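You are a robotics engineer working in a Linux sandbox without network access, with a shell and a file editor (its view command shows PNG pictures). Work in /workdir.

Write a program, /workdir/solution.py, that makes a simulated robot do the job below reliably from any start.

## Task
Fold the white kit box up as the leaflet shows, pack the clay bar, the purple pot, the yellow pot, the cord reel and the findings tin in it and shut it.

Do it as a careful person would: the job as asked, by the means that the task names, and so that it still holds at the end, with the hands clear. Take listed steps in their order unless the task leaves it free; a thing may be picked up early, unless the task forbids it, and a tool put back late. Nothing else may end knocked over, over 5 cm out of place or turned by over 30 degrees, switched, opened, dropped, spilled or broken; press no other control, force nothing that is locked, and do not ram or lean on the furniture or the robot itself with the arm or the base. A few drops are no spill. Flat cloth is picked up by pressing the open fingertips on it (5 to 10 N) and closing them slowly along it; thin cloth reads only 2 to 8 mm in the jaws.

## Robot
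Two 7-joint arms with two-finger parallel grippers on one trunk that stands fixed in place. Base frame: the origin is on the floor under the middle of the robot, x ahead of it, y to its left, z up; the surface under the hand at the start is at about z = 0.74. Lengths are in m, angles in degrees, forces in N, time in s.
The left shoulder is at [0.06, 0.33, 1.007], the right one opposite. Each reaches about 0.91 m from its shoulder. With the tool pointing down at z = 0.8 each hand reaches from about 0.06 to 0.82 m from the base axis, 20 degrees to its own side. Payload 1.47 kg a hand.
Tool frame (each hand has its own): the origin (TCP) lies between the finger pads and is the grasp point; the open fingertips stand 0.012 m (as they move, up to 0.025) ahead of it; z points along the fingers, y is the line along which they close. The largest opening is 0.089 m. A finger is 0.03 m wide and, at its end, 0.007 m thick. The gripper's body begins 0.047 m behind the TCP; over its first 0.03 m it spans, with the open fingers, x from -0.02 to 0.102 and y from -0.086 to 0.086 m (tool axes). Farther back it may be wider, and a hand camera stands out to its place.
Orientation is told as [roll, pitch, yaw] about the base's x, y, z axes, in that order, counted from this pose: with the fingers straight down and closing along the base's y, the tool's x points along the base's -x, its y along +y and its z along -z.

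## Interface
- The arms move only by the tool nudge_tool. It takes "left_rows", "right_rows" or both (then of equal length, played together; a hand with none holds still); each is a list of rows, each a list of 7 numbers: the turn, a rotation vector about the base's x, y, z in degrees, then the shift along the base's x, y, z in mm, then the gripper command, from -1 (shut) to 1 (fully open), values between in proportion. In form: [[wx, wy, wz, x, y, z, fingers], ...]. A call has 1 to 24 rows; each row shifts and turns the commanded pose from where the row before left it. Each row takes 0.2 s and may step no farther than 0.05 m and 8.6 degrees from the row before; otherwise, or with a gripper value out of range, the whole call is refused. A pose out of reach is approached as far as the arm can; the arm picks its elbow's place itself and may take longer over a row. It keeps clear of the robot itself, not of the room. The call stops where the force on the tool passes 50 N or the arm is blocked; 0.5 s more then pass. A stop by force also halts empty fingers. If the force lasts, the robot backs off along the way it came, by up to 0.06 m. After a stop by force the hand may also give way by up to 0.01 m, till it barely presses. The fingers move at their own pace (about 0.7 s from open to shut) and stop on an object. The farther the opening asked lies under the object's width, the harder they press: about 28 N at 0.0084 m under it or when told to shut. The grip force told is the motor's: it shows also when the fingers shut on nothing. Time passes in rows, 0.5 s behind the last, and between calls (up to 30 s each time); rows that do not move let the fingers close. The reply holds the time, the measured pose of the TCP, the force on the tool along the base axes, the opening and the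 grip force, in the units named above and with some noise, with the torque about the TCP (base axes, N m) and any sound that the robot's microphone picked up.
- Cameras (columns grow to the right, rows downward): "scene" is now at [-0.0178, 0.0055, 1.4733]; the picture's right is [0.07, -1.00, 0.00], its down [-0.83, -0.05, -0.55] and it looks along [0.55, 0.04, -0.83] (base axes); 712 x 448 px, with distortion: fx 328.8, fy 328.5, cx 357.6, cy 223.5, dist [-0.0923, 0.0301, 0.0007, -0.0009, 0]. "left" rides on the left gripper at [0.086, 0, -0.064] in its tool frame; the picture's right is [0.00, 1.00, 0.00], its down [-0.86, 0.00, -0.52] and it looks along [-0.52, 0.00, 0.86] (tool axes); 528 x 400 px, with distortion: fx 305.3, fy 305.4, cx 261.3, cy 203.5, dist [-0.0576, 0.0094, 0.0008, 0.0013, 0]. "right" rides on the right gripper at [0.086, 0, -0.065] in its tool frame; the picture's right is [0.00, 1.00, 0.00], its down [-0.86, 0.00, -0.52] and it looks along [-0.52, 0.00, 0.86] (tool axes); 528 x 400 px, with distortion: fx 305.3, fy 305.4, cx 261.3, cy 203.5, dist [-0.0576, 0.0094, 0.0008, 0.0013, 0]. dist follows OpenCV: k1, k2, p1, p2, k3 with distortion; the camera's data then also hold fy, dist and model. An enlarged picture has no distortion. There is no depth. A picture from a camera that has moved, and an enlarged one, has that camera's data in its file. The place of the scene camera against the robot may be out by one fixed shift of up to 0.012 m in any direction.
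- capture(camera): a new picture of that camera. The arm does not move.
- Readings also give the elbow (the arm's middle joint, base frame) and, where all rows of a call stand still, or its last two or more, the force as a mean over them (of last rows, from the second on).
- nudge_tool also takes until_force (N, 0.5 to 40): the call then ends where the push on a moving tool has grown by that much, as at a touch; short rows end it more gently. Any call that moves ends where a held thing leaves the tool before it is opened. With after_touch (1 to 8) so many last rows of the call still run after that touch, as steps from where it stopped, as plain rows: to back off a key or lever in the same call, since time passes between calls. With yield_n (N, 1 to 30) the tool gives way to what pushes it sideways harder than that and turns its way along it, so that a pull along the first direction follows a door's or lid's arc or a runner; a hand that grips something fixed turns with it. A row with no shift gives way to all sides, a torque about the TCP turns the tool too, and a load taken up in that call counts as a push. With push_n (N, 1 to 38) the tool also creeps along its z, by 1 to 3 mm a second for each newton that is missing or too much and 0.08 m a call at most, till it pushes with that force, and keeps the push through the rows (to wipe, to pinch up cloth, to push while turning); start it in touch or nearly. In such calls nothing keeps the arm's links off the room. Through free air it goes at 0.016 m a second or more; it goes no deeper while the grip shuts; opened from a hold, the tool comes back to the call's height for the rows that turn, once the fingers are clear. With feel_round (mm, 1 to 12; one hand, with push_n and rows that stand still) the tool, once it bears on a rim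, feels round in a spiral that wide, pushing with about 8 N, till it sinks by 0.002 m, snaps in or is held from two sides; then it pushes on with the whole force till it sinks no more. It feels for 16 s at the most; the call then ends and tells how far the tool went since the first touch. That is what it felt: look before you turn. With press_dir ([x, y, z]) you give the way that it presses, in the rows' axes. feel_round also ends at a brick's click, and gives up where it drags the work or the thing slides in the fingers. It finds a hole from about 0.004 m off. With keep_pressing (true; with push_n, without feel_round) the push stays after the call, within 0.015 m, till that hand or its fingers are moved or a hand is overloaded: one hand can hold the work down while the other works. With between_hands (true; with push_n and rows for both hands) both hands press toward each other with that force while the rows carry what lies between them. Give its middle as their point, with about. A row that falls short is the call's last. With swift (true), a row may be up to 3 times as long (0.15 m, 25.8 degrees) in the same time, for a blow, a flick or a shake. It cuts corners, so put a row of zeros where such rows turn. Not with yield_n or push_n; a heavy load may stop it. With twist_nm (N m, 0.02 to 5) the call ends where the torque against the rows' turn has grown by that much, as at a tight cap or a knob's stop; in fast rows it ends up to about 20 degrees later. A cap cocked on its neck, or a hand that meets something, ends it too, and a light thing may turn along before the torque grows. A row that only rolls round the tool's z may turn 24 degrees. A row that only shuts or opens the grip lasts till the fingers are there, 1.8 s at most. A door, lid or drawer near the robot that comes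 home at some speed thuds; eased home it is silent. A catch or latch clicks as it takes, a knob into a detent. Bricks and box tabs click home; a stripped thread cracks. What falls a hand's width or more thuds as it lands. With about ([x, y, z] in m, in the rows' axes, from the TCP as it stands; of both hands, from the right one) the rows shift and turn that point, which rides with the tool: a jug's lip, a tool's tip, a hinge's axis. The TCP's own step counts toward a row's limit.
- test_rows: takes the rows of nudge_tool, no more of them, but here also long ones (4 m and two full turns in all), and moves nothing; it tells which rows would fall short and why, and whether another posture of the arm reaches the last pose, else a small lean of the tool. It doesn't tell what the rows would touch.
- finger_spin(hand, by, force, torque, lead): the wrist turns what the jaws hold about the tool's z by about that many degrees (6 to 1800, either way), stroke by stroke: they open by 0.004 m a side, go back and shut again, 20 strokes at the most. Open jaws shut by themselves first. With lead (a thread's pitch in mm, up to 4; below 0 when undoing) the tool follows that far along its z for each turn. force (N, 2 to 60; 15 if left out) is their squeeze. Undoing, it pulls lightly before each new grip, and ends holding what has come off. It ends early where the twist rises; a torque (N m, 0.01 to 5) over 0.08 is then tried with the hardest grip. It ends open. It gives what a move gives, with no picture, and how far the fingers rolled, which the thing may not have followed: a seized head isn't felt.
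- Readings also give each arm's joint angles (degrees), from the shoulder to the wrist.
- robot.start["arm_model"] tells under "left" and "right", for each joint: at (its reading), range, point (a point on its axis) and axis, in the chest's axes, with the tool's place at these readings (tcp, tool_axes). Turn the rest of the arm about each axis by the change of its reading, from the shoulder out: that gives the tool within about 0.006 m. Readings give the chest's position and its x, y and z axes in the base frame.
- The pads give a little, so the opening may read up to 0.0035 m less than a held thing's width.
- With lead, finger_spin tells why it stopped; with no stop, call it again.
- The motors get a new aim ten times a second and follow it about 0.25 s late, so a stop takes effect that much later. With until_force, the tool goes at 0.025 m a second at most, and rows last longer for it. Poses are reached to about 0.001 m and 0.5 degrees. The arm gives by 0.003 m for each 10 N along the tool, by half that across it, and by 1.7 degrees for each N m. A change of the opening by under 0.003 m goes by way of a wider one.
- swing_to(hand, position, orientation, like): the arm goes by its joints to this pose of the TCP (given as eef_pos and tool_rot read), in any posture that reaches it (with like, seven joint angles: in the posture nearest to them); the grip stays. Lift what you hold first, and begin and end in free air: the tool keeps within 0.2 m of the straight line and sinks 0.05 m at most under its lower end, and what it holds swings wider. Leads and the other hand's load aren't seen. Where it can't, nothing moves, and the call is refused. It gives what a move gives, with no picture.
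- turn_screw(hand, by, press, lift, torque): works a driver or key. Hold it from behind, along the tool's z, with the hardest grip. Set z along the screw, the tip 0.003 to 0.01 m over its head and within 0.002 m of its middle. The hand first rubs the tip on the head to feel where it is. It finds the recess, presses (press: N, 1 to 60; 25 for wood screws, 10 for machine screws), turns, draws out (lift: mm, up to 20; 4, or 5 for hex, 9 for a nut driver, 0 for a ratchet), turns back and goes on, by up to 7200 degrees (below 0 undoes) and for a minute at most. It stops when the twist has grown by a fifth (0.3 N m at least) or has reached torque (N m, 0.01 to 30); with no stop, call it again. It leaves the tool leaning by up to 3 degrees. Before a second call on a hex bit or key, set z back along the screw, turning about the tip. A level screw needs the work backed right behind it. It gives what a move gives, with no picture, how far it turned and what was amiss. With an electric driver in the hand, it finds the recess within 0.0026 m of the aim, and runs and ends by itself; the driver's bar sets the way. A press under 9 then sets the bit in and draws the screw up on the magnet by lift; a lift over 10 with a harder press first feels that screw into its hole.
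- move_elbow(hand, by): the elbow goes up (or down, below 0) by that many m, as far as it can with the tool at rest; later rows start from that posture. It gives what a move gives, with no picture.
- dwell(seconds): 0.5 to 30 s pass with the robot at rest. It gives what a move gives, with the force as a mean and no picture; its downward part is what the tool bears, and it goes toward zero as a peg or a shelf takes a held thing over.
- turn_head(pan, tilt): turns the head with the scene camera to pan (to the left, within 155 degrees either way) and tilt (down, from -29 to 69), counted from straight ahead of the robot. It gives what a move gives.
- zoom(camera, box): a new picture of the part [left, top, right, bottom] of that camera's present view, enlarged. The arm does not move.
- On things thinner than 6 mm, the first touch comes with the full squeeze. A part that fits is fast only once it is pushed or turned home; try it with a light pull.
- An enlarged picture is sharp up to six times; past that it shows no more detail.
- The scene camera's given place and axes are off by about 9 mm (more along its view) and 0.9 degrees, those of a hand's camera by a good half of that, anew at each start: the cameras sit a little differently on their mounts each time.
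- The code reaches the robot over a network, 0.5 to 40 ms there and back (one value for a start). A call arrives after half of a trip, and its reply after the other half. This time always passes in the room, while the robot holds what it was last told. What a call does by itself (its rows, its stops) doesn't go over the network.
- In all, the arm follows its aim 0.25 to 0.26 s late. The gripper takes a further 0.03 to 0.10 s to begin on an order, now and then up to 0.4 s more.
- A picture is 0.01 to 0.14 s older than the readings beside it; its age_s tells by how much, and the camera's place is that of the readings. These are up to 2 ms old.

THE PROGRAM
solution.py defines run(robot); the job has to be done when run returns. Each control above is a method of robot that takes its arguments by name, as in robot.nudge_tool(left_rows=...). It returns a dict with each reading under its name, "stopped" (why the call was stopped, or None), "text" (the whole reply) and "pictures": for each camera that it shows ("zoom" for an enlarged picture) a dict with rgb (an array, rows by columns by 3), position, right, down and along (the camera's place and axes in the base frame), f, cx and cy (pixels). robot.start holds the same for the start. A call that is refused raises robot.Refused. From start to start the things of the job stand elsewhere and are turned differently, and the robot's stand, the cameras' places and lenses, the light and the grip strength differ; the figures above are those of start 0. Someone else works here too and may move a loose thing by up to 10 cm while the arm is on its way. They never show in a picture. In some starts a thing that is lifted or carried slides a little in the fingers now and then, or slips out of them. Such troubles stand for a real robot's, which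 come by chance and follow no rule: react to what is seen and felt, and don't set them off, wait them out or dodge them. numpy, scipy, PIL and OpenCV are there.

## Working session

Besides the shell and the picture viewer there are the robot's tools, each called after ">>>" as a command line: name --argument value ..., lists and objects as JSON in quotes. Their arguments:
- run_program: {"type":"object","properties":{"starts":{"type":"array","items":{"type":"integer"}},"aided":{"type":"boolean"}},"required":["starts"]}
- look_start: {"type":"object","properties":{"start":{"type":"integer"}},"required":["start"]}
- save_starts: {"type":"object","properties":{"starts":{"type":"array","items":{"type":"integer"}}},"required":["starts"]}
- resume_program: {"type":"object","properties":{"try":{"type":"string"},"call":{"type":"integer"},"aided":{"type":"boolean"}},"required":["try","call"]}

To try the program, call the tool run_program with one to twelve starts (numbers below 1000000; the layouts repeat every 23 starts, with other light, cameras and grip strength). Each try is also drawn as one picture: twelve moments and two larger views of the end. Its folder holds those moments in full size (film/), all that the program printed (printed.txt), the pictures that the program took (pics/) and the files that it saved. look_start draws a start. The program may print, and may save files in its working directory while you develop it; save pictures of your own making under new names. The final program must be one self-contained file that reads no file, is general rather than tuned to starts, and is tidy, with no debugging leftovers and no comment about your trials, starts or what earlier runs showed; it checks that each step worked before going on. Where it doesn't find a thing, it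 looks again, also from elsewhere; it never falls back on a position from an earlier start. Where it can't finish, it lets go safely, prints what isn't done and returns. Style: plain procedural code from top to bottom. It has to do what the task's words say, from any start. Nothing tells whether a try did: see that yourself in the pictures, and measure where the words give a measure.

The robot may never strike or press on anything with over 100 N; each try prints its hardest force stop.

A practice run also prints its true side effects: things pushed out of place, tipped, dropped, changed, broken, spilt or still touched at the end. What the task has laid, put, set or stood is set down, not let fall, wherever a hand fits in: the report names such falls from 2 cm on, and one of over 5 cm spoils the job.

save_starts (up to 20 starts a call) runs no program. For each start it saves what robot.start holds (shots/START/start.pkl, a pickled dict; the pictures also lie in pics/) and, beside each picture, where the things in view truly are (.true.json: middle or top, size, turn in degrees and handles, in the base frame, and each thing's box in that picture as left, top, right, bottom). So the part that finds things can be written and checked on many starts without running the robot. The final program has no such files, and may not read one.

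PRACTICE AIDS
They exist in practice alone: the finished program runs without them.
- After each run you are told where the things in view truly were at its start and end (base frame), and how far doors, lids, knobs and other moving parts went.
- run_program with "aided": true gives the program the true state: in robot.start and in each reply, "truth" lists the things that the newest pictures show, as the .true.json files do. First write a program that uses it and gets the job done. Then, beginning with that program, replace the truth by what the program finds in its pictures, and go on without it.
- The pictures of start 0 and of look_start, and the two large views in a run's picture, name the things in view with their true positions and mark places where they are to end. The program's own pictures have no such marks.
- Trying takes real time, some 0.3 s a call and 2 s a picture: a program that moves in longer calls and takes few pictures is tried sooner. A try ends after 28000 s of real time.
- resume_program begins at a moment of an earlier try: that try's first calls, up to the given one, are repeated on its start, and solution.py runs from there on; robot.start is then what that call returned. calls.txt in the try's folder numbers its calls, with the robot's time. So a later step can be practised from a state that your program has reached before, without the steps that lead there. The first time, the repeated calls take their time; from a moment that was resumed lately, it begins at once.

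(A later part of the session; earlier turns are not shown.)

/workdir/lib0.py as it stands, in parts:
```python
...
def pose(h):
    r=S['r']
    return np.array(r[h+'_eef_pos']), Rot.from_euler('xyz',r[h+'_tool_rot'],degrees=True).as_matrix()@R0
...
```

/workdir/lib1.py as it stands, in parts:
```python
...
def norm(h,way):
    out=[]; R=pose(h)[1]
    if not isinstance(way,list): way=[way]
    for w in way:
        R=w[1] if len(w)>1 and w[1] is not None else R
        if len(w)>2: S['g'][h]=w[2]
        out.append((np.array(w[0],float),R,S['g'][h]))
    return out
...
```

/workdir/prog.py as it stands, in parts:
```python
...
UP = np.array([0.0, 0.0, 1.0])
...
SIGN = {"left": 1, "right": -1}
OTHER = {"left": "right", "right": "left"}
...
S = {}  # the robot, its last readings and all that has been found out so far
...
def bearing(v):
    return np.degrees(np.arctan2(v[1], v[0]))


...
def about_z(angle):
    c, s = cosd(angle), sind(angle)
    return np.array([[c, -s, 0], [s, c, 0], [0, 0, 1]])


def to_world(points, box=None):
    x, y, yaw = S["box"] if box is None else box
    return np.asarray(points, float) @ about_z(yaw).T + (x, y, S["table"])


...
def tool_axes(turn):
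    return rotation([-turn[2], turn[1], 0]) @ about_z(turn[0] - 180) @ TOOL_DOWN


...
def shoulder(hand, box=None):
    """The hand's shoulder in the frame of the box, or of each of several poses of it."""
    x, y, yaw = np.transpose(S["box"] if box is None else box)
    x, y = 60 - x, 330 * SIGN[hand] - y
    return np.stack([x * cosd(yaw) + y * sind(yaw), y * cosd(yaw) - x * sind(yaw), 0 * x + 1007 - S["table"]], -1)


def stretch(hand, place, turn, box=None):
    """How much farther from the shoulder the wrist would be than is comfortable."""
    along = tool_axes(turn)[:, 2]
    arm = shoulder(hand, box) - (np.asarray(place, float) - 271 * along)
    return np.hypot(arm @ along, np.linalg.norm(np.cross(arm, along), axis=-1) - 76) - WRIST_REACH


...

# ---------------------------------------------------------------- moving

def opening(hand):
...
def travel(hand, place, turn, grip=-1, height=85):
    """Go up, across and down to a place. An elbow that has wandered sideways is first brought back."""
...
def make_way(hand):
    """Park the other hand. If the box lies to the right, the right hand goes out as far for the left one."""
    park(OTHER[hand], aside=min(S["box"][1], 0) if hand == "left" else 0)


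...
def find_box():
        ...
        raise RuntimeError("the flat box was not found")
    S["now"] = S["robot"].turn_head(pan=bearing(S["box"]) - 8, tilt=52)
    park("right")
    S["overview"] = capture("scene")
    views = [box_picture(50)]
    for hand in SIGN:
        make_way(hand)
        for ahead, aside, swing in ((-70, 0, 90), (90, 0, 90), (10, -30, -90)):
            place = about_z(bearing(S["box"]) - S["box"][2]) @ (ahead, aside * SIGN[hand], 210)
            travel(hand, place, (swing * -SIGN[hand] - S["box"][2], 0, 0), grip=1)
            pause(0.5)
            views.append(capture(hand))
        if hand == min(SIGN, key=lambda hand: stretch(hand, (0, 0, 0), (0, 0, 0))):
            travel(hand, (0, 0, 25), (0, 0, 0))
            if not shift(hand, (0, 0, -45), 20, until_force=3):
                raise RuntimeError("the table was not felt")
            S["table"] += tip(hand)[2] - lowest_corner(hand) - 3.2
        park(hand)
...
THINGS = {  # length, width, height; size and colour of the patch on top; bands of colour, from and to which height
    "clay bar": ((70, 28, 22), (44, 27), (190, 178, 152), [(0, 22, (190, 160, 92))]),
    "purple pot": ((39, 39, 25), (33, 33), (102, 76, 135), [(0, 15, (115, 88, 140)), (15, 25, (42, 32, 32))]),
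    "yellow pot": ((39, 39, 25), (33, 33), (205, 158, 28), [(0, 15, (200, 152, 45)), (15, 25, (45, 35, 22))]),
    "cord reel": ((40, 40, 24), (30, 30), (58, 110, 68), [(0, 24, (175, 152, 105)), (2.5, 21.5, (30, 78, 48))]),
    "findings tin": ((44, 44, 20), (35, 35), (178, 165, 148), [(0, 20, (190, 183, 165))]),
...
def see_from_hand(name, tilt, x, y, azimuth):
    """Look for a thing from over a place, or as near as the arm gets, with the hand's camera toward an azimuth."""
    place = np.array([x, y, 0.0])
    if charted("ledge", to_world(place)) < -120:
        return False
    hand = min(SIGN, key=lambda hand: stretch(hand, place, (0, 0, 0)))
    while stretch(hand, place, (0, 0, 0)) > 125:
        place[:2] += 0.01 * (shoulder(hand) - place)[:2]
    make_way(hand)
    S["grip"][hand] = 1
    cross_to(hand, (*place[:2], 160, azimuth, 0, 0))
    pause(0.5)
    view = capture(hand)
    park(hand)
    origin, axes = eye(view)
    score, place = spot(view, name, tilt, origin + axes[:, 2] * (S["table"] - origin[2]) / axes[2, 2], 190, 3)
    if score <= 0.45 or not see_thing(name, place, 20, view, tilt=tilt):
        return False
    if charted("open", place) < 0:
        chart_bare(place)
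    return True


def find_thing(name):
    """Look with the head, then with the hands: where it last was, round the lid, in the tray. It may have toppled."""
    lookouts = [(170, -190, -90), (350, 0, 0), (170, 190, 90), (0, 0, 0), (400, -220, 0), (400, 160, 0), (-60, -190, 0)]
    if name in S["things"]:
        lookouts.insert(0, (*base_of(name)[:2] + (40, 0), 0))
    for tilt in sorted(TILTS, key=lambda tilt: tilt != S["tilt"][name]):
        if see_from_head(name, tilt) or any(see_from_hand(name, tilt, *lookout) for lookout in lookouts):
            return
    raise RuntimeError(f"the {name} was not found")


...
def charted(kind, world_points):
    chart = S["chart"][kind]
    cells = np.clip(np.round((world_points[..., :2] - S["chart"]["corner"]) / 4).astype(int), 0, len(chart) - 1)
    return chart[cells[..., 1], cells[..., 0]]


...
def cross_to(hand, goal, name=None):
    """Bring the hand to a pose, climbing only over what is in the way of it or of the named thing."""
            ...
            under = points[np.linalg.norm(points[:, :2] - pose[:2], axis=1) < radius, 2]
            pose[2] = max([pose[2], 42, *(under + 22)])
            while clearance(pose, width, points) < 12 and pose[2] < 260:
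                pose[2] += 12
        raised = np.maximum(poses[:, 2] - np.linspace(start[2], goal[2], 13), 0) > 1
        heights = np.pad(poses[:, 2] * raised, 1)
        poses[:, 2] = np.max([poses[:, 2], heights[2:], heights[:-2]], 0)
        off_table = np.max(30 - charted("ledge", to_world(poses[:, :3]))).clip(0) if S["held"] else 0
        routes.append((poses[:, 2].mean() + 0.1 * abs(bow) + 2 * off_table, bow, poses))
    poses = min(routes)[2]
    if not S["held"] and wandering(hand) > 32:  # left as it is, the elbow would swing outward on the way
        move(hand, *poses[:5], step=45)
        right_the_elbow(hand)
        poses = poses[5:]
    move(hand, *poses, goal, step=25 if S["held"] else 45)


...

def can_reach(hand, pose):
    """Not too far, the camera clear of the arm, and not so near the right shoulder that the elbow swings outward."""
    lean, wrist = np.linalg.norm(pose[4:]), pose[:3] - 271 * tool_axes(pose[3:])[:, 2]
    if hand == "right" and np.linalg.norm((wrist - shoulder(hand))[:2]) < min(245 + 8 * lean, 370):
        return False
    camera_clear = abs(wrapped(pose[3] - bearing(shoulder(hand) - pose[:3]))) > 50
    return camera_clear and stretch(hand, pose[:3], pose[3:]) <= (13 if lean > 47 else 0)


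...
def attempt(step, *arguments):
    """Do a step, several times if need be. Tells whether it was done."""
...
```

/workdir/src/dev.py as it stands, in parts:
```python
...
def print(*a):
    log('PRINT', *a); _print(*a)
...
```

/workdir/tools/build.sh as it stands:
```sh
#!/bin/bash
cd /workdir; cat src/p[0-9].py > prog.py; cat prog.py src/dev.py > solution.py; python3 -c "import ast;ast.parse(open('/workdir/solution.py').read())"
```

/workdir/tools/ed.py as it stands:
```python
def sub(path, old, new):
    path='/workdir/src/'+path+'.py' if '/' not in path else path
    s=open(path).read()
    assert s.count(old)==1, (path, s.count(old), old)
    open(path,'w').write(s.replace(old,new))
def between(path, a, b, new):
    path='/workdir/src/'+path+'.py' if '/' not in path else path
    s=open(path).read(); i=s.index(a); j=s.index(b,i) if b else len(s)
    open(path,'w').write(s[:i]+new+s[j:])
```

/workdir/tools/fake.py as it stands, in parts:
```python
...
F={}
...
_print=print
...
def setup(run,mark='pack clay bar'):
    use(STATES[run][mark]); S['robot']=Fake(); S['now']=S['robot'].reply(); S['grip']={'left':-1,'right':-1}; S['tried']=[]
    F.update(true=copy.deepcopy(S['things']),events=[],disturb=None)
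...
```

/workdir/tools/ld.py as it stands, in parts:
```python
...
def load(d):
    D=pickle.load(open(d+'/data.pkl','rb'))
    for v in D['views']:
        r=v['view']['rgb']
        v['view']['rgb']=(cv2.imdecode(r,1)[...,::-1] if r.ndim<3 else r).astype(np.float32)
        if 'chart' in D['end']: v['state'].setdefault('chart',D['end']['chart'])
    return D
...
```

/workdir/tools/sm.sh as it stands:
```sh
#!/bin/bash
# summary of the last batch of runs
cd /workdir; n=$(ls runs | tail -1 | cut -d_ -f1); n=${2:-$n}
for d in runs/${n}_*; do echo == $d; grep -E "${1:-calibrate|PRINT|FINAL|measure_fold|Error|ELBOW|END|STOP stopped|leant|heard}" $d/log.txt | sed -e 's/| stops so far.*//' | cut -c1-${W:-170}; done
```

>>> run_program --starts '[160,89,77,78,86]' --aided true

```text
start 160: the program ran to its end; ended at 991 s after 496 calls; force stops 0; side effects: none; picture: runs/100_start160/film.png
truly, at the start (base frame, m): white kit box middle [0.534, -0.288, 0.741], turned -80.0 degrees; clay bar middle [0.487, -0.502, 0.751], turned 112.0 degrees; white kit box inside top [0.535, -0.287, 0.743], turned -80.0 degrees; purple pot middle [0.569, -0.507, 0.752], turned -101.0 degrees; yellow pot middle [0.738, -0.496, 0.752], turned -105.0 degrees; cord reel middle [0.409, -0.516, 0.752], turned -180.0 degrees; findings tin middle [0.308, -0.424, 0.75], turned 94.0 degrees; white kit box right front ear middle [0.452, -0.417, 0.741], turned to -0.0 degrees (shut 90.0, open 0.0); leaflet middle [0.543, -0.665, 0.873], turned -179.0 degrees; white kit box right side middle [0.553, -0.4, 0.741], turned to 0.0 degrees (shut 90.0, open 0.0); white kit box wall top middle [0.406, -0.309, 0.741], turned to -0.0 degrees (shut 90.0, open 0.0); white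 kit box front wall middle [0.434, -0.305, 0.741], turned to -0.0 degrees (shut 90.0, open 0.0); white kit box inner wall middle [0.379, -0.314, 0.741], turned to 0.0 degrees (shut 90.0, open 0.0); white kit box left side middle [0.514, -0.176, 0.741], turned to 0.0 degrees (shut 90.0, open 0.0); white kit box left front ear middle [0.413, -0.193, 0.741], turned to -0.0 degrees (shut 90.0, open 0.0); white kit box left back ear middle [0.614, -0.159, 0.741], turned to 0.0 degrees (shut 90.0, open 0.0)
truly, at the end (base frame, m): white kit box middle [0.419, -0.245, 0.741], turned -73.0 degrees; clay bar middle [0.468, -0.231, 0.754], turned 108.0 degrees; purple pot middle [0.418, -0.205, 0.755], turned -150.0 degrees; yellow pot middle [0.441, -0.277, 0.755], turned -69.0 degrees; cord reel middle [0.374, -0.221, 0.755], turned -132.0 degrees; findings tin middle [0.397, -0.265, 0.753], turned -129.0 degrees; leaflet middle [0.543, -0.665, 0.873], turned -179.0 degrees; white kit box left back ear middle [0.47, -0.164, 0.766], turned to 89.4 degrees (shut 90.0, open 0.0); white kit box left lid wing middle [0.398, -0.165, 0.768], turned to 95.4 degrees (shut 90.0, open 0.0); white kit box back wall middle [0.493, -0.222, 0.766], turned to 87.6 degrees (shut 90.0, open 0.0); white kit box left side middle [0.392, -0.16, 0.766], turned to 89.7 degrees (shut 90.0, open 0.0); white kit box lid middle [0.425, -0.243, 0.787], turned to 95.0 degrees (shut 90.0, open 0.0); white kit box right back ear middle [0.507, -0.282, 0.766], turned to 89.4 degrees (shut 90.0, open 0.0); white kit box left front ear middle [0.331, -0.21, 0.766], turned to 89.6 degrees (shut 90.0, open 0.0); white kit box right side middle [0.445, -0.33, 0.766], turned to 89.7 degrees (shut 90.0, open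 0.0); white kit box right lid wing middle [0.448, -0.324, 0.768], turned to 90.8 degrees (shut 90.0, open 0.0)
truly, parts that move: white kit box right front ear turns from 90 (shut) to 0 (open) degrees: -0 at the start, -0 to 162.7 on the way, 89.6 at the end; white kit box right side turns from 90 (shut) to 0 (open) degrees: 0 at the start, 0 to 126.4 on the way, 89.7 at the end; white kit box wall top turns from 90 (shut) to 0 (open) degrees: -0 at the start, -0 to 89.1 on the way, 87 at the end; white kit box front wall turns from 90 (shut) to 0 (open) degrees: -0 at the start, -0.1 to 90 on the way, 89.4 at the end; white kit box inner wall turns from 90 (shut) to 0 (open) degrees: 0 at the start, 0 to 110.5 on the way, 92.2 at the end; white kit box left side turns from 90 (shut) to 0 (open) degrees: 0 at the start, 0 to 129.7 on the way, 89.7 at the end; white kit box left front ear turns from 90 (shut) to 0 (open) degrees: -0 at the start, -0 to 162.9 on the way, 89.6 at the end; white kit box left back ear turns from 90 (shut) to 0 (open) degrees: 0 at the start, 0 to 167.6 on the way, 89.4 at the end
Trouble in find_box: a place was out of reach
Trouble in pack: a place was out of reach
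The box is folded, packed and shut.

start 89: the program ran to its end; ended at 875 s after 457 calls; force stops 0; side effects: none; picture: runs/100_start89/film.png
truly, at the start (base frame, m): white kit box middle [0.512, 0.057, 0.741], turned -77.0 degrees; clay bar middle [0.681, -0.177, 0.751], turned -111.0 degrees; white kit box inside top [0.513, 0.058, 0.743], turned -77.0 degrees; purple pot middle [0.758, -0.172, 0.752], turned 161.0 degrees; yellow pot middle [0.857, -0.264, 0.752], turned -93.0 degrees; cord reel middle [0.453, -0.164, 0.752], turned 90.0 degrees; findings tin middle [0.325, -0.259, 0.75], turned -70.0 degrees; leaflet middle [0.6, -0.347, 0.873], turned -180.0 degrees; white kit box left side middle [0.486, 0.168, 0.741], turned to 0.0 degrees (shut 90.0, open 0.0); white kit box left front ear middle [0.386, 0.144, 0.741], turned to -0.0 degrees (shut 90.0, open 0.0); white kit box front wall middle [0.413, 0.034, 0.741], turned to -0.0 degrees (shut 90.0, open 0.0); white kit box wall top middle [0.386, 0.028, 0.741], turned to -0.0 degrees (shut 90.0, open 0.0); white kit box inner wall middle [0.359, 0.022, 0.741], turned to -0.0 degrees (shut 90.0, open 0.0); white kit box right front ear middle [0.438, -0.077, 0.741], turned to -0.0 degrees (shut 90.0, open 0.0); white kit box left back ear middle [0.584, 0.191, 0.741], turned to 0.0 degrees (shut 90.0, open 0.0); white kit box back wall middle [0.61, 0.08, 0.741], turned to -0.0 degrees (shut 90.0, open 0.0)
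truly, at the end (base frame, m): white kit box middle [0.412, 0.052, 0.741], turned -88.0 degrees; findings tin middle [0.379, 0.014, 0.753], turned -1.0 degrees; white kit box left side middle [0.409, 0.141, 0.766], turned to 89.7 degrees (shut 90.0, open 0.0); white kit box left lid wing middle [0.414, 0.135, 0.768], turned to 94.7 degrees (shut 90.0, open 0.0); white kit box right side middle [0.415, -0.037, 0.766], turned to 89.7 degrees (shut 90.0, open 0.0); white kit box right lid wing middle [0.42, -0.032, 0.768], turned to 90.0 degrees (shut 90.0, open 0.0); white kit box left front ear middle [0.337, 0.109, 0.766], turned to 89.6 degrees (shut 90.0, open 0.0); white kit box right back ear middle [0.488, -0.007, 0.766], turned to 89.5 degrees (shut 90.0, open 0.0); leaflet middle [0.6, -0.347, 0.873], turned -180.0 degrees; white kit box left back ear middle [0.484, 0.116, 0.766], turned to 89.5 degrees (shut 90.0, open 0.0); white kit box lid middle [0.419, 0.052, 0.787], turned to 95.0 degrees (shut 90.0, open 0.0); white kit box wall top middle [0.339, 0.049, 0.791], turned to 87.3 degrees (shut 90.0, open 0.0); white kit box right front ear middle [0.341, -0.01, 0.766], turned to 89.6 degrees (shut 90.0, open 0.0); white kit box inner wall middle [0.343, 0.049, 0.767], turned to 91.9 degrees (shut 90.0, open 0.0); white kit box lid flap middle [0.347, 0.05, 0.764], turned to 84.7 degrees (shut 90.0, open 0.0); white kit box front wall middle [0.336, 0.049, 0.766], turned to 89.4 degrees (shut 90.0, open 0.0)
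truly, parts that move: white kit box left side turns from 90 (shut) to 0 (open) degrees: 0 at the start, 0 to 126.9 on the way, 89.7 at the end; white kit box left front ear turns from 90 (shut) to 0 (open) degrees: -0 at the start, -0 to 162.9 on the way, 89.6 at the end; white kit box front wall turns from 90 (shut) to 0 (open) degrees: -0 at the start, -0.1 to 90.6 on the way, 89.4 at the end; white kit box wall top turns from 90 (shut) to 0 (open) degrees: -0 at the start, -0 to 89.4 on the way, 87.3 at the end; white kit box inner wall turns from 90 (shut) to 0 (open) degrees: -0 at the start, -0 to 110.5 on the way, 91.9 at the end; white kit box right front ear turns from 90 (shut) to 0 (open) degrees: -0 at the start, -0 to 160.7 on the way, 89.6 at the end; white kit box left back ear turns from 90 (shut) to 0 (open) degrees: 0 at the start, 0 to 163.7 on the way, 89.5 at the end; white kit box back wall turns from 90 (shut) to 0 (open) degrees: -0 at the start, -0.1 to 90.5 on the way, 87.6 at the end
The box is folded, packed and shut.

start 77: the program ran to its end; ended at 848 s after 460 calls; force stops 0; side effects: none; picture: runs/100_start77/film.png
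truly, at the start (base frame, m): white kit box middle [0.484, 0.059, 0.741], turned -89.0 degrees; clay bar middle [0.76, -0.178, 0.751], turned -42.0 degrees; white kit box inside top [0.486, 0.059, 0.743], turned -89.0 degrees; purple pot middle [0.897, -0.194, 0.752], turned 153.0 degrees; yellow pot middle [0.806, -0.082, 0.752], turned 65.0 degrees; cord reel middle [0.612, -0.116, 0.752], turned -59.0 degrees; findings tin middle [0.444, -0.199, 0.75], turned -49.0 degrees; white kit box left front ear middle [0.38, 0.171, 0.741], turned to -0.0 degrees (shut 90.0, open 0.0); white kit box front wall middle [0.383, 0.057, 0.741], turned to -0.0 degrees (shut 90.0, open 0.0); white kit box wall top middle [0.355, 0.057, 0.741], turned to -0.0 degrees (shut 90.0, open 0.0); white kit box inner wall middle [0.327, 0.056, 0.741], turned to 0.0 degrees (shut 90.0, open 0.0); leaflet middle [0.608, -0.355, 0.873], turned -179.0 degrees; white kit box left side middle [0.482, 0.172, 0.741], turned to 0.0 degrees (shut 90.0, open 0.0); white kit box right front ear middle [0.383, -0.056, 0.741], turned to -0.0 degrees (shut 90.0, open 0.0); white kit box right side middle [0.485, -0.055, 0.741], turned to 0.0 degrees (shut 90.0, open 0.0); white kit box left back ear middle [0.583, 0.174, 0.741], turned to 0.0 degrees (shut 90.0, open 0.0)
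truly, at the end (base frame, m): white kit box middle [0.392, 0.056, 0.741], turned -85.0 degrees; white kit box inside top [0.394, 0.056, 0.743], turned -85.0 degrees; white kit box left side middle [0.384, 0.144, 0.766], turned to 89.7 degrees (shut 90.0, open 0.0); white kit box left lid wing middle [0.389, 0.138, 0.768], turned to 95.3 degrees (shut 90.0, open 0.0); white kit box right side middle [0.4, -0.033, 0.766], turned to 89.7 degrees (shut 90.0, open 0.0); white kit box right lid wing middle [0.405, -0.028, 0.768], turned to 90.6 degrees (shut 90.0, open 0.0); white kit box left front ear middle [0.314, 0.108, 0.766], turned to 89.6 degrees (shut 90.0, open 0.0); white kit box right back ear middle [0.471, 0.001, 0.766], turned to 89.4 degrees (shut 90.0, open 0.0); white kit box left back ear middle [0.46, 0.124, 0.766], turned to 89.4 degrees (shut 90.0, open 0.0); leaflet middle [0.608, -0.355, 0.873], turned -179.0 degrees; white kit box lid middle [0.399, 0.056, 0.787], turned to 95.0 degrees (shut 90.0, open 0.0); white kit box wall top middle [0.319, 0.049, 0.791], turned to 86.7 degrees (shut 90.0, open 0.0); white kit box right front ear middle [0.325, -0.011, 0.766], turned to 89.6 degrees (shut 90.0, open 0.0); white kit box inner wall middle [0.323, 0.049, 0.767], turned to 92.4 degrees (shut 90.0, open 0.0); white kit box lid flap middle [0.327, 0.05, 0.764], turned to 84.7 degrees (shut 90.0, open 0.0); white kit box front wall middle [0.316, 0.048, 0.766], turned to 89.4 degrees (shut 90.0, open 0.0)
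truly, parts that move: white kit box left front ear turns from 90 (shut) to 0 (open) degrees: -0 at the start, -0 to 162.8 on the way, 89.6 at the end; white kit box front wall turns from 90 (shut) to 0 (open) degrees: -0 at the start, -0.1 to 90.7 on the way, 89.4 at the end; white kit box wall top turns from 90 (shut) to 0 (open) degrees: -0 at the start, -0 to 89.2 on the way, 86.7 at the end; white kit box inner wall turns from 90 (shut) to 0 (open) degrees: 0 at the start, 0 to 110.5 on the way, 92.4 at the end; white kit box left side turns from 90 (shut) to 0 (open) degrees: 0 at the start, 0 to 125.1 on the way, 89.7 at the end; white kit box right front ear turns from 90 (shut) to 0 (open) degrees: -0 at the start, -0 to 162.1 on the way, 89.6 at the end; white kit box right side turns from 90 (shut) to 0 (open) degrees: 0 at the start, 0 to 127.1 on the way, 89.7 at the end; white kit box left back ear turns from 90 (shut) to 0 (open) degrees: 0 at the start, 0 to 162.6 on the way, 89.4 at the end
The box is folded, packed and shut.

start 78: the program ran to its end; ended at 883 s after 455 calls; force stops 0; side effects: none; picture: runs/100_start78/film.png
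truly, at the start (base frame, m): white kit box middle [0.583, 0.093, 0.741], turned -25.0 degrees; clay bar middle [0.729, -0.109, 0.751], turned 162.0 degrees; white kit box inside top [0.584, 0.094, 0.743], turned -25.0 degrees; purple pot middle [0.824, 0.213, 0.752], turned 65.0 degrees; yellow pot middle [0.782, 0.054, 0.752], turned 51.0 degrees; cord reel middle [0.581, -0.285, 0.752], turned 38.0 degrees; findings tin middle [0.608, -0.172, 0.75], turned 53.0 degrees; white kit box left side middle [0.48, 0.14, 0.741], turned to 0.0 degrees (shut 90.0, open 0.0); white kit box inner wall middle [0.517, -0.05, 0.741], turned to -0.0 degrees (shut 90.0, open 0.0); white kit box left back ear middle [0.522, 0.232, 0.741], turned to 0.0 degrees (shut 90.0, open 0.0); white kit box wall top middle [0.529, -0.025, 0.741], turned to -0.0 degrees (shut 90.0, open 0.0); white kit box left front ear middle [0.437, 0.047, 0.741], turned to -0.0 degrees (shut 90.0, open 0.0); white kit box front wall middle [0.541, 0.001, 0.741], turned to -0.0 degrees (shut 90.0, open 0.0); white kit box right front ear middle [0.643, -0.048, 0.741], turned to -0.0 degrees (shut 90.0, open 0.0); white kit box back wall middle [0.625, 0.184, 0.741], turned to -0.0 degrees (shut 90.0, open 0.0); white kit box left lid wing middle [0.573, 0.318, 0.741], turned to 0.0 degrees (shut 90.0, open 0.0)
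truly, at the end (base frame, m): white kit box middle [0.417, -0.022, 0.741], turned -76.0 degrees; yellow pot middle [0.441, -0.051, 0.755], turned 86.0 degrees; white kit box left side middle [0.396, 0.065, 0.766], turned to 89.7 degrees (shut 90.0, open 0.0); white kit box left lid wing middle [0.402, 0.06, 0.768], turned to 95.2 degrees (shut 90.0, open 0.0); white kit box left back ear middle [0.474, 0.056, 0.766], turned to 89.5 degrees (shut 90.0, open 0.0); white kit box right side middle [0.439, -0.108, 0.766], turned to 89.7 degrees (shut 90.0, open 0.0); white kit box right lid wing middle [0.442, -0.102, 0.768], turned to 91.7 degrees (shut 90.0, open 0.0); white kit box lid middle [0.424, -0.02, 0.787], turned to 94.6 degrees (shut 90.0, open 0.0); white kit box left front ear middle [0.332, 0.019, 0.766], turned to 89.6 degrees (shut 90.0, open 0.0); white kit box back wall middle [0.493, -0.003, 0.766], turned to 88.0 degrees (shut 90.0, open 0.0); white kit box right back ear middle [0.504, -0.064, 0.766], turned to 89.5 degrees (shut 90.0, open 0.0); white kit box wall top middle [0.346, -0.039, 0.791], turned to 86.5 degrees (shut 90.0, open 0.0); white kit box lid flap middle [0.354, -0.037, 0.764], turned to 85.2 degrees (shut 90.0, open 0.0); white kit box inner wall middle [0.35, -0.038, 0.767], turned to 92.6 degrees (shut 90.0, open 0.0); white kit box front wall middle [0.343, -0.04, 0.766], turned to 89.4 degrees (shut 90.0, open 0.0)
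truly, parts that move: white kit box left side turns from 90 (shut) to 0 (open) degrees: 0 at the start, 0 to 123.9 on the way, 89.7 at the end; white kit box inner wall turns from 90 (shut) to 0 (open) degrees: -0 at the start, -0 to 110.6 on the way, 92.6 at the end; white kit box left back ear turns from 90 (shut) to 0 (open) degrees: 0 at the start, 0 to 163.4 on the way, 89.5 at the end; white kit box wall top turns from 90 (shut) to 0 (open) degrees: -0 at the start, -0 to 88.6 on the way, 86.5 at the end; white kit box left front ear turns from 90 (shut) to 0 (open) degrees: -0 at the start, -0 to 161.4 on the way, 89.6 at the end; white kit box front wall turns from 90 (shut) to 0 (open) degrees: -0 at the start, -0 to 90.6 on the way, 89.4 at the end; white kit box right front ear turns from 90 (shut) to 0 (open) degrees: -0 at the start, -0 to 159.6 on the way, 89.6 at the end; white kit box back wall turns from 90 (shut) to 0 (open) degrees: -0 at the start, -0.3 to 90.5 on the way, 88 at the end
The box is folded, packed and shut.

start 86: the program ran to its end; ended at 896 s after 461 calls; force stops 0; side effects: none; picture: runs/100_start86/film.png
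truly, at the start (base frame, m): white kit box middle [0.608, 0.191, 0.741], turned -26.0 degrees; clay bar middle [0.835, 0.153, 0.751], turned -155.0 degrees; white kit box inside top [0.609, 0.193, 0.743], turned -26.0 degrees; purple pot middle [0.904, 0.267, 0.752], turned -12.0 degrees; yellow pot middle [0.781, 0.091, 0.752], turned -153.0 degrees; cord reel middle [0.719, 0.001, 0.752], turned 66.0 degrees; findings tin middle [0.623, -0.168, 0.75], turned -75.0 degrees; white kit box inner wall middle [0.54, 0.05, 0.741], turned to 0.0 degrees (shut 90.0, open 0.0); white kit box wall top middle [0.552, 0.075, 0.741], turned to -0.0 degrees (shut 90.0, open 0.0); white kit box front wall middle [0.564, 0.1, 0.741], turned to -0.0 degrees (shut 90.0, open 0.0); white kit box left side middle [0.506, 0.241, 0.741], turned to 0.0 degrees (shut 90.0, open 0.0); white kit box left front ear middle [0.461, 0.149, 0.741], turned to -0.0 degrees (shut 90.0, open 0.0); white kit box right front ear middle [0.666, 0.049, 0.741], turned to -0.0 degrees (shut 90.0, open 0.0); white kit box left back ear middle [0.55, 0.331, 0.741], turned to 0.0 degrees (shut 90.0, open 0.0); white kit box left lid wing middle [0.603, 0.416, 0.741], turned to 0.0 degrees (shut 90.0, open 0.0); white kit box back wall middle [0.653, 0.282, 0.741], turned to -0.0 degrees (shut 90.0, open 0.0)
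truly, at the end (base frame, m): white kit box middle [0.411, 0.128, 0.741], turned -99.0 degrees; yellow pot middle [0.429, 0.164, 0.755], turned -139.0 degrees; cord reel middle [0.38, 0.171, 0.755], turned 28.0 degrees; white kit box right back ear middle [0.474, 0.057, 0.766], turned to 89.5 degrees (shut 90.0, open 0.0); white kit box right lid wing middle [0.403, 0.044, 0.768], turned to 90.9 degrees (shut 90.0, open 0.0); white kit box right side middle [0.398, 0.04, 0.766], turned to 89.7 degrees (shut 90.0, open 0.0); white kit box left side middle [0.424, 0.216, 0.766], turned to 89.7 degrees (shut 90.0, open 0.0); white kit box left lid wing middle [0.428, 0.21, 0.768], turned to 94.7 degrees (shut 90.0, open 0.0); white kit box wall top middle [0.338, 0.139, 0.791], turned to 87.1 degrees (shut 90.0, open 0.0); white kit box back wall middle [0.488, 0.117, 0.766], turned to 87.6 degrees (shut 90.0, open 0.0); white kit box lid middle [0.418, 0.127, 0.787], turned to 95.0 degrees (shut 90.0, open 0.0); white kit box front wall middle [0.335, 0.14, 0.766], turned to 89.4 degrees (shut 90.0, open 0.0); white kit box inner wall middle [0.342, 0.139, 0.767], turned to 92.0 degrees (shut 90.0, open 0.0); white kit box lid flap middle [0.346, 0.138, 0.764], turned to 84.7 degrees (shut 90.0, open 0.0); leaflet middle [0.884, -0.047, 0.873], turned -135.0 degrees
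truly, parts that move: white kit box inner wall turns from 90 (shut) to 0 (open) degrees: 0 at the start, 0 to 110.5 on the way, 92 at the end; white kit box wall top turns from 90 (shut) to 0 (open) degrees: -0 at the start, -0 to 89.4 on the way, 87.1 at the end; white kit box front wall turns from 90 (shut) to 0 (open) degrees: -0 at the start, -0 to 90.6 on the way, 89.4 at the end; white kit box left side turns from 90 (shut) to 0 (open) degrees: 0 at the start, 0 to 126.7 on the way, 89.7 at the end; white kit box left front ear turns from 90 (shut) to 0 (open) degrees: -0 at the start, -0 to 164.7 on the way, 89.6 at the end; white kit box right front ear turns from 90 (shut) to 0 (open) degrees: -0 at the start, -0 to 159.4 on the way, 89.6 at the end; white kit box left back ear turns from 90 (shut) to 0 (open) degrees: 0 at the start, 0 to 163.2 on the way, 89.4 at the end; white kit box left lid wing turns from 90 (shut) to 0 (open) degrees: 0 at the start, 0 to 164 on the way, 94.7 at the end
The box is folded, packed and shut.
```

```bash
cd /workdir; grep -n -B7 -A6 "PRINT Trouble" runs/100_start160/log.txt | sed -e 's/| stops so far.*//' | cut -c1-420; tools/sm.sh "END|PRINT"
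```

```text
9- search_box 0.62 [565. -300. 12.]
10-8 [23] attempt/attempt/find_box: off[-28 18 -2 0] 
11-9 [26] park/cross_to/move: R[-19.2 3.8 340.4] f[-0.3 0.5 0.1] 
12-12 [30] park/cross_to/move: R[-80.5 -290.9 338.5] f[-0.3 0.6 -1.5] ELBOW-388 J[-21.6, 17.4, -9.7] 
13-13 [34] find_box/travel/move: L[-54.5 45. 212.2] f[-0.2 0.6 0.7] w89 
14-14 [35] attempt/find_box/pause: 
15-16 [37] find_box/travel/move: L[64.3 -54.3 209.3] f[0.8 0.2 -0.5] w89 | left hand out of reach, approached as far as the arm can: row 7 (row 7: the arm is stretched; short by 0.006 m and 1.0 degrees)
16:PRINT Trouble in find_box: a place was out of reach
17-17 [43] park/cross_to/move: L[102.8 563.6 332.5] f[-0.4 -0.5 0. ] w89 
18-18 [44] park/cross_to/move: L[104.7 591.2 339.3] f[0.3 -0.3 0.4] w89 
19-19 [47] park/cross_to/move: R[-22.4 4.7 341.3] f[-0.4 1.5 -0.5] 
20-20 [48] attempt/attempt/find_box: 
21- search_box 0.62 [565. -300. 12.]
22-22 [50] attempt/attempt/find_box: 
--
694- spot findings tin t0 r4 0.74
695- see_thing findings tin err[0.4 0.4 0. ]
696-434 [836] pack/pick_up/move: L[-154.7 -137.4 42.9] f[0.5 0.6 -0.3] w60 
697-435 [838] pack/pick_up/shift: L[-155. -138.6 15.3] f[0.3 -0.6 -0.4] w60 
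698-436 [840] pack/pick_up/shift: L[-154. -140. 12.9] f[-0.1 0.1 0.3] w43 
699-437 [841] pack/pick_up/shift: L[-154.6 -139.2 32.2] f[0.1 0.4 -0.4] w43 <findings[308 -423 769 0] b[-158 -134]> 
700-438 [843] set_down/cross_to/move: L[-143.6 -39.1 43.1] f[-0.2 -0.3 0.2] w43 <findings[286 -327 780 4] b[-148 -36]> | left hand out of reach, approached as far as the arm can: row 9 (row 9: the arm would meet the other arm; short by 0.014 m and 4.0 degrees)
701:PRINT Trouble in pack: a place was out of reach
702-439 [844] recover/back_off/shift: L[-143.5 -39.2 46.4] f[0.2 -0.1 -0.6] w43 <findings[286 -327 784 4] b[-148 -36]> | left hand out of reach, approached as far as the arm can: row 1 (row 1: the arm would meet the other arm; short by 0.005 m and 0.0 degrees)
703-440 [848] recover/back_off/shift: L[-143.2 -40.5 14. ] f[0.6 -0.2 -0.2] w43 <findings[287 -328 751 4] b[-148 -38]> STOP touch
704-441 [849] back_off/lift_clear/shift: L[-144.6 -39.3 15.7] f[-0.3 -0.2 -0.3] w55 <findings[287 -328 750 0] b[-148 -38]> 
705-442 [850] back_off/lift_clear/shift: L[-143.8 -39.5 35.6] f[0.2 0.3 0.5] w55 
706-443 [851] back_off/lift_clear/shift: L[-143.8 -39.8 47.2] f[-0.3 0.1 -0.1] w55 | left hand out of reach, approached as far as the arm can: row 1 (row 1: the arm would meet the other arm; short by 0.005 m and 0.0 degrees)
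707-444 [854] park/cross_to/move: L[2.8 134.1 144.2] f[0.3 0.9 0.5] w55 
== runs/100_start160
PRINT Trouble in find_box: a place was out of reach
PRINT Trouble in pack: a place was out of reach
PRINT The box is folded, packed and shut.
END real 1219 elbow -395.6
== runs/100_start77
PRINT The box is folded, packed and shut.
END real 988 elbow -369.40000000000003
== runs/100_start78
PRINT The box is folded, packed and shut.
END real 1096 elbow -475.9
== runs/100_start86
PRINT The box is folded, packed and shut.
END real 1103 elbow -339.8
== runs/100_start89
PRINT The box is folded, packed and shut.
END real 1084 elbow -329.6
```

```bash
cd /workdir; sed -n 660,790p runs/100_start160/log.txt | grep -v "spot\|see_thing\|fit_box" | sed -e 's/| stops so far.*//' | cut -c1-200; sed -n 20,45p runs/100_start160/log.txt | cut -c1-200
```

```text
>> pack findings tin at call 423
424 [820] park_both/park/right_the_elbow: L[294.5 476.2 339.8] f[0.2 -0.6 0.4] 
 plan_grip findings tin gap26 ('left', 300, 30, 44)
 plan_grip findings tin gap26 ('left', 300, 30, 44)
428 [826] park/cross_to/move: R[28.2 -326.6 339.8] f[-0.1 -0.4 0.1] w48 ELBOW-371 J[-14.7, 12.0, -11.0] 
429 [829] pick_up/cross_to/move: L[142.1 272. 246.4] f[0.6 -0.6 -0.7] w60 
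430 [830] pick_up/cross_to/right_the_elbow: L[142.2 272.1 246.8] f[-0.5 0.6 0.1] w60 
431 [834] pick_up/cross_to/move: L[-155.2 -141.7 65.3] f[-1. -0.3 0. ] w60 
432 [835] pack/pick_up/pause: 
434 [836] pack/pick_up/move: L[-154.7 -137.4 42.9] f[0.5 0.6 -0.3] w60 
435 [838] pack/pick_up/shift: L[-155. -138.6 15.3] f[0.3 -0.6 -0.4] w60 
436 [840] pack/pick_up/shift: L[-154. -140. 12.9] f[-0.1 0.1 0.3] w43 
437 [841] pack/pick_up/shift: L[-154.6 -139.2 32.2] f[0.1 0.4 -0.4] w43 <findings[308 -423 769 0] b[-158 -134]> 
438 [843] set_down/cross_to/move: L[-143.6 -39.1 43.1] f[-0.2 -0.3 0.2] w43 <findings[286 -327 780 4] b[-148 -36]> | left hand out of reach, approached as far as the arm can: row 9 (row 9: the arm wou
PRINT Trouble in pack: a place was out of reach
439 [844] recover/back_off/shift: L[-143.5 -39.2 46.4] f[0.2 -0.1 -0.6] w43 <findings[286 -327 784 4] b[-148 -36]> | left hand out of reach, approached as far as the arm can: row 1 (row 1: the arm wou
440 [848] recover/back_off/shift: L[-143.2 -40.5 14. ] f[0.6 -0.2 -0.2] w43 <findings[287 -328 751 4] b[-148 -38]> STOP touch
441 [849] back_off/lift_clear/shift: L[-144.6 -39.3 15.7] f[-0.3 -0.2 -0.3] w55 <findings[287 -328 750 0] b[-148 -38]> 
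442 [850] back_off/lift_clear/shift: L[-143.8 -39.5 35.6] f[0.2 0.3 0.5] w55 
443 [851] back_off/lift_clear/shift: L[-143.8 -39.8 47.2] f[-0.3 0.1 -0.1] w55 | left hand out of reach, approached as far as the arm can: row 1 (row 1: the arm would meet the other arm; short by 0.00
444 [854] park/cross_to/move: L[2.8 134.1 144.2] f[0.3 0.9 0.5] w55 
445 [855] park/cross_to/right_the_elbow: L[3.2 133.6 144.5] f[0.3 -0.4 0. ] w55 
446 [859] park/cross_to/move: L[296.5 476.5 339.7] f[-0.2 0.9 0. ] w55 
447 [862] park/cross_to/move: R[105.6 -93.1 339.9] f[1.1 -0.6 -0.2] w48 
 measure_fold back 36 fit0.10 true 35.0
 plan_grip findings tin gap25 ('left', 204, 0, 44)
 plan_grip findings tin gap25 ('left', 204, 0, 44)
455 [870] park/cross_to/move: R[27.7 -326. 340.2] f[0.4 0.3 0.5] w48 ELBOW-366 J[-14.5, 11.7, -11.2] 
456 [876] pick_up/cross_to/move: L[-129.4 -16.8 68.7] f[0.7 -1. 0.8] w60 
457 [877] pick_up/cross_to/move: L[-148.6 -37.8 55.2] f[0.2 -0.9 -0.5] w60 
458 [878] pack/pick_up/pause: 
460 [879] pack/pick_up/move: L[-146.5 -36.7 37.8] f[-0.3 -0.1 -0.1] w60 
461 [882] pack/pick_up/shift: L[-148.3 -35.7 5.8] f[-0.1 1.1 0.1] w60 
462 [883] pack/pick_up/shift: L[-148.1 -35.7 3.3] f[0.5 0.2 1.1] w43 
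463 [884] pack/pick_up/shift: L[-148.4 -36.4 24.4] f[0.4 0.6 -0.7] w43 <findings[285 -328 771 0] b[-150 -37]> 
464 [890] set_down/cross_to/move: L[-31. -12. 72.1] f[-0.9 0.3 0.2] w43 <findings[390 -267 819 0] b[-31 -12]> 
465 [891] set_down/cross_to/move: L[-26.7 -10.9 46.1] f[-0.2 -0.3 0.4] w43 <findings[394 -265 793 0] b[-26 -12]> 
466 [895] pack/set_down/shift: L[-25.8 -11.1 6.5] f[-1. -1.1 1. ] w43 <findings[395 -265 753 0] b[-25 -12]> STOP touch
467 [896] pack/set_down/shift: L[-25.7 -11.2 6.5] f[-0.1 -0.2 -0.2] w43 
468 [897] pack/set_down/shift: L[-25.7 -11.2 8.2] f[0.1 -0.4 -0.4] w53 <purple[415 -205 755 0] b[13 39]> 
469 [899] pack/set_down/shift: L[-25.9 -11.3 74.4] f[-0.6 0.2 0.2] w53 
470 [901] park/cross_to/move: L[80.5 154.2 161.5] f[-0.7 0.1 -0.4] w53 
471 [902] park/cross_to/right_the_elbow: L[81. 154.1 161.3] f[-0. -0.7 0.4] w53 
472 [906] park/cross_to/move: L[296. 476.4 342. ] f[-0.6 0.7 0.6] w53 
473 [910] park/cross_to/move: R[106.3 -91.5 341.8] f[0.2 -0.7 0.2] w48 
>> shut_lid at call 474
20 [48] attempt/attempt/find_box: 
 search_box 0.62 [565. -300. 12.]
22 [50] attempt/attempt/find_box: 
25 [54] park/cross_to/move: R[-80.5 -288.4 339.5] f[0.5 0.1 0.2] ELBOW-388 J[-21.0, 17.6, -10.4] 
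26 [58] find_box/travel/move: L[-52.8 42.6 210. ] f[-0.1 -0.8 0. ] w89 
27 [59] attempt/find_box/pause: 
29 [62] find_box/travel/move: L[66.5 -54.1 208.9] f[0.3 0.9 -0.1] w89 
30 [63] attempt/find_box/pause: 
32 [69] find_box/travel/move: L[-6.3 -31.6 209.9] f[-0.3 -0.8 -0.6] w89 
33 [70] find_box/travel/move: L[-10.2 -30.3 210. ] f[0.8 -0.3 -0.2] w89 
34 [71] attempt/find_box/pause: 
36 [73] park/cross_to/move: L[28.3 175.5 254.1] f[0.4 -0.1 0. ] w89 
37 [74] park/cross_to/right_the_elbow: L[28.4 175.5 253.2] f[-0.8 0.3 -0.1] w89 
38 [78] park/cross_to/move: L[105.3 590.8 340. ] f[-0.2 0.5 0.3] w89 
39 [82] find_box/travel/move: R[-55. 45.6 210.7] f[-0.1 0.4 0.1] w89 
40 [83] attempt/find_box/pause: 
42 [86] find_box/travel/move: R[70.7 -58.7 209.6] f[-0.5 -0.7 0. ] w89 
43 [86] attempt/find_box/pause: 
45 [92] find_box/travel/move: R[28.3 12. 210.4] f[-0.5 0.6 -0.6] w89 
46 [93] find_box/travel/move: R[26.2 14.9 210.3] f[0.6 0.8 0.2] w89 
47 [94] attempt/find_box/pause: 
49 [98] find_box/travel/move: R[0.2 -1.1 26.1] f[-0.9 -0. -0.4] 
50 [101] attempt/find_box/shift: R[0.1 0.7 3.3] f[-0.1 -0.1 1.3] STOP touch
51 [105] park/cross_to/move: R[-19.8 4. 342.2] f[0.6 -0.3 0.4] 
 search_box 0.63 [542.5 -300. 11. ]
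 search_box 0.40 [537.5 -285. 10. ]
```

```bash
cd /workdir; ls runs/100_start160 runs/100_start160/film; sed -n 430,445p runs/100_start160/calls.txt | cut -c1-200; python3 - <<'E'
import pickle
s=pickle.load(open('/workdir/shots/0/start.pkl','rb')) if __import__('os').path.exists('/workdir/shots/0/start.pkl') else None
import json
print(json.dumps(s['arm_model'])[:2500])
E
```

```text
runs/100_start160:
calls.txt
data.pkl
film
film.png
log.txt
pics
printed.txt
solution.py

runs/100_start160/film:
00_0s.png
01_43s.png
02_74s.png
03_112s.png
04_160s.png
05_229s.png
06_359s.png
07_470s.png
08_588s.png
09_727s.png
10_854s.png
11_991s.png
430 829.7 s swing_to
431 833.8 s nudge_tool
432 834.8 s dwell
433 834.9 s capture
434 836.0 s nudge_tool
435 838.5 s nudge_tool
436 839.7 s nudge_tool
437 840.6 s nudge_tool
438 843.3 s nudge_tool
439 844.0 s nudge_tool
440 848.4 s nudge_tool
441 849.4 s nudge_tool
442 850.3 s nudge_tool
443 851.2 s nudge_tool
444 853.8 s nudge_tool
445 854.6 s swing_to
{"left": {"at": [35.81, -8.25, -7.41, 116.48, -1.13, 71.71, -151.17], "range": [[-175.0, 175.0], [-116.0, 118.0], [-175.0, 175.0], [-3.0, 181.0], [-175.0, 175.0], [-95.0, 178.0], [-175.0, 175.0]], "point": [[0.06, 0.33, 0.0], [0.06, 0.33, 0.0], [0.0259, 0.3546, 0.29], [0.0717, 0.3299, 0.2974], [0.3786, 0.1628, 0.2635], [0.3786, 0.1628, 0.2635], [0.4452, 0.1261, 0.1665]], "axis": [[0.0, 0.0, -1.0], [0.5851, 0.8109, 0.0], [0.1164, -0.084, -0.9897], [0.4767, 0.8789, -0.0185], [-0.8318, 0.4578, 0.3139], [0.4822, 0.8761, 0.0002], [-0.0001, -0.0001, 1.0]], "slides": [false, false, false, false, false, false, false], "tcp": [0.4452, 0.1261, 0.0167], "tool_axes": [[-1.0, 0.0, -0.0001], [0.0, 1.0, 0.0001], [0.0001, 0.0001, -1.0]]}, "right": {"at": [28.17, -22.17, -8.45, 124.49, -3.25, 77.48, -158.96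], "range": [[-175.0, 175.0], [-116.0, 118.0], [-175.0, 175.0], [-3.0, 181.0], [-175.0, 175.0], [-95.0, 178.0], [-175.0, 175.0]], "point": [[0.06, -0.33, 0.0], [0.06, -0.33, 0.0], [-0.0375, -0.3822, 0.2713], [0.0086, -0.3663, 0.2909], [0.3379, -0.2443, 0.2922], [0.3379, -0.2443, 0.2922], [0.4088, -0.217, 0.1952]], "axis": [[0.0, 0.0, 1.0], [-0.472, 0.8816, 0.0], [-0.3326, -0.1781, 0.9261], [-0.347, 0.9362, 0.0554], [0.9111, 0.3505, -0.2168], [-0.3591, 0.9333, 0.0], [0.0001, 0.0, -1.0]], "slides": [false, false, false, false, false, false, false], "tcp": [0.4088, -0.217, 0.0454], "tool_axes": [[-1.0, 0.0, -0.0001], [0.0, 1.0, 0.0], [0.0001, 0.0, -1.0]]}}
```

```bash
cd /workdir; python3 - <<'E'
exec(open('tools/ed.py').read())
sub('p1','''# ---------------------------------------------------------------- moving
''','''def lookout(hand, x, y, height):
    """A place over a point from which the hand's camera can look, or as near to that as the arm gets."""
    place = np.array([x, y, 0.0])
    while stretch(hand, place, (0, 0, 0)) > 135:
        place[:2] += 0.01 * (shoulder(hand) - place)[:2]
    return place + height * UP


def from_shoulder(hand, pose):
    """How far from that hand's shoulder a wrist is at this place and turn, seen from above."""
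    return np.linalg.norm((pose[:3] - 271 * tool_axes(pose[3:])[:, 2] - shoulder(hand))[:2])


# ---------------------------------------------------------------- moving
''')
sub('p2','''            place = about_z(bearing(S["box"]) - S["box"][2]) @ (ahead, aside * SIGN[hand], 210)
            travel(hand, place, (swing''','''            place = about_z(bearing(S["box"]) - S["box"][2]) @ (ahead, aside * SIGN[hand], 210)
            travel(hand, lookout(hand, *place), (swing''')
sub('p3','''    """Look for a thing from over a place, or as near as the arm gets, with the hand's camera toward an azimuth."""
    place = np.array([x, y, 0.0])
    if charted("ledge", to_world(place)) < -120:
        return False
    hand = min(SIGN, key=lambda hand: stretch(hand, place, (0, 0, 0)))
    while stretch(hand, place, (0, 0, 0)) > 125:
        place[:2] += 0.01 * (shoulder(hand) - place)[:2]
    make_way(hand)
    S["grip"][hand] = 1
    cross_to(hand, (*place[:2], 160, azimuth, 0, 0))
''','''    """Look for a thing from over a place, with the hand's camera toward an azimuth."""
    if charted("ledge", to_world((x, y, 0))) < -120:
        return False
    hand = min(SIGN, key=lambda hand: stretch(hand, (x, y, 0), (0, 0, 0)))
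    make_way(hand)
    S["grip"][hand] = 1
    cross_to(hand, (*lookout(hand, x, y, 160), azimuth, 0, 0))
''')
sub('p3','''    lookouts = [(170''','''    posts = [(170''')
sub('p3','lookouts.insert','posts.insert')
sub('p3','*lookout) for lookout in lookouts)','*post) for post in posts)')
between('p7','def can_reach(hand, pose):','    camera_clear =','''def can_reach(hand, pose):
    """Not too far, clear of both arms, and not so near the right shoulder that the right elbow swings outward."""
    lean = np.linalg.norm(pose[4:])
    if from_shoulder(OTHER[hand], pose) < 220:
        return False
    if hand == "right" and from_shoulder(hand, pose) < min(245 + 8 * lean, 370):
        return False
''')
sub('p7','''        routes.append((poses[:, 2].mean() + 0.1 * abs(bow) + 2 * off_table, bow, poses))''','''        too_near = max(0, *(220 - from_shoulder(OTHER[hand], pose) for pose in poses))
        routes.append((poses[:, 2].mean() + 0.1 * abs(bow) + 2 * off_table + too_near, bow, poses))''')
E
tools/build.sh; awk 'length>120' prog.py; cat > /tmp/t2.py <<'E'
exec(open('/workdir/tools/fake.py').read())
for run in ('093_start137','086_start114'):
  for pl in ((308,-424),(284,-433),(280,-480),(330,-500),(290,-350)):
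    setup(run); n='findings tin'; F['true'][n][:2]=pl
    ok=all(attempt(pack,k) for k in THINGS)
    r=S['robot']; d=min(np.linalg.norm((p-247*R[:,2])[:2]-(60,-330)) for _,h,p,R in r.path if h=='left')
    _print(run,pl,ok,round(d),[e for e in F['events'] if 'tin' in e][:8])
E
python3 /tmp/t2.py 2>&1 | cut -c1-330
```

```text
093_start137 (308, -424) True 226 ['pick findings tin left [-89.  -0.  24.]', 'set findings tin [ 391. -290.] b[-33. -36.]']
093_start137 (284, -433) True 223 ['pick findings tin left [-89.  -1.  30.]', 'set findings tin [ 412. -206.] b[14. 36.]']
093_start137 (280, -480) True 221 ['pick findings tin left [-89.  -1.  48.]', 'Trouble in pack: there is no room to stand the findings tin', 'set findings tin [ 280. -480.] b[-200. -180.]', 'pick findings tin left [-89.  -1.  48.]', 'Trouble in pack: there is no room to stand the findings tin', 'set findings tin [ 280. -480.] b[
Traceback (most recent call last):
  File "/tmp/t2.py", line 6, in <module>
    r=S['robot']; d=min(np.linalg.norm((p-247*R[:,2])[:2]-(60,-330)) for _,h,p,R in r.path if h=='left')
                    ~~~^^^^^^^^^^^^^^^^^^^^^^^^^^^^^^^^^^^^^^^^^^^^^^^^^^^^^^^^^^^^^^^^^^^^^^^^^^^^^^^^^
ValueError: min() iterable argument is empty
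```

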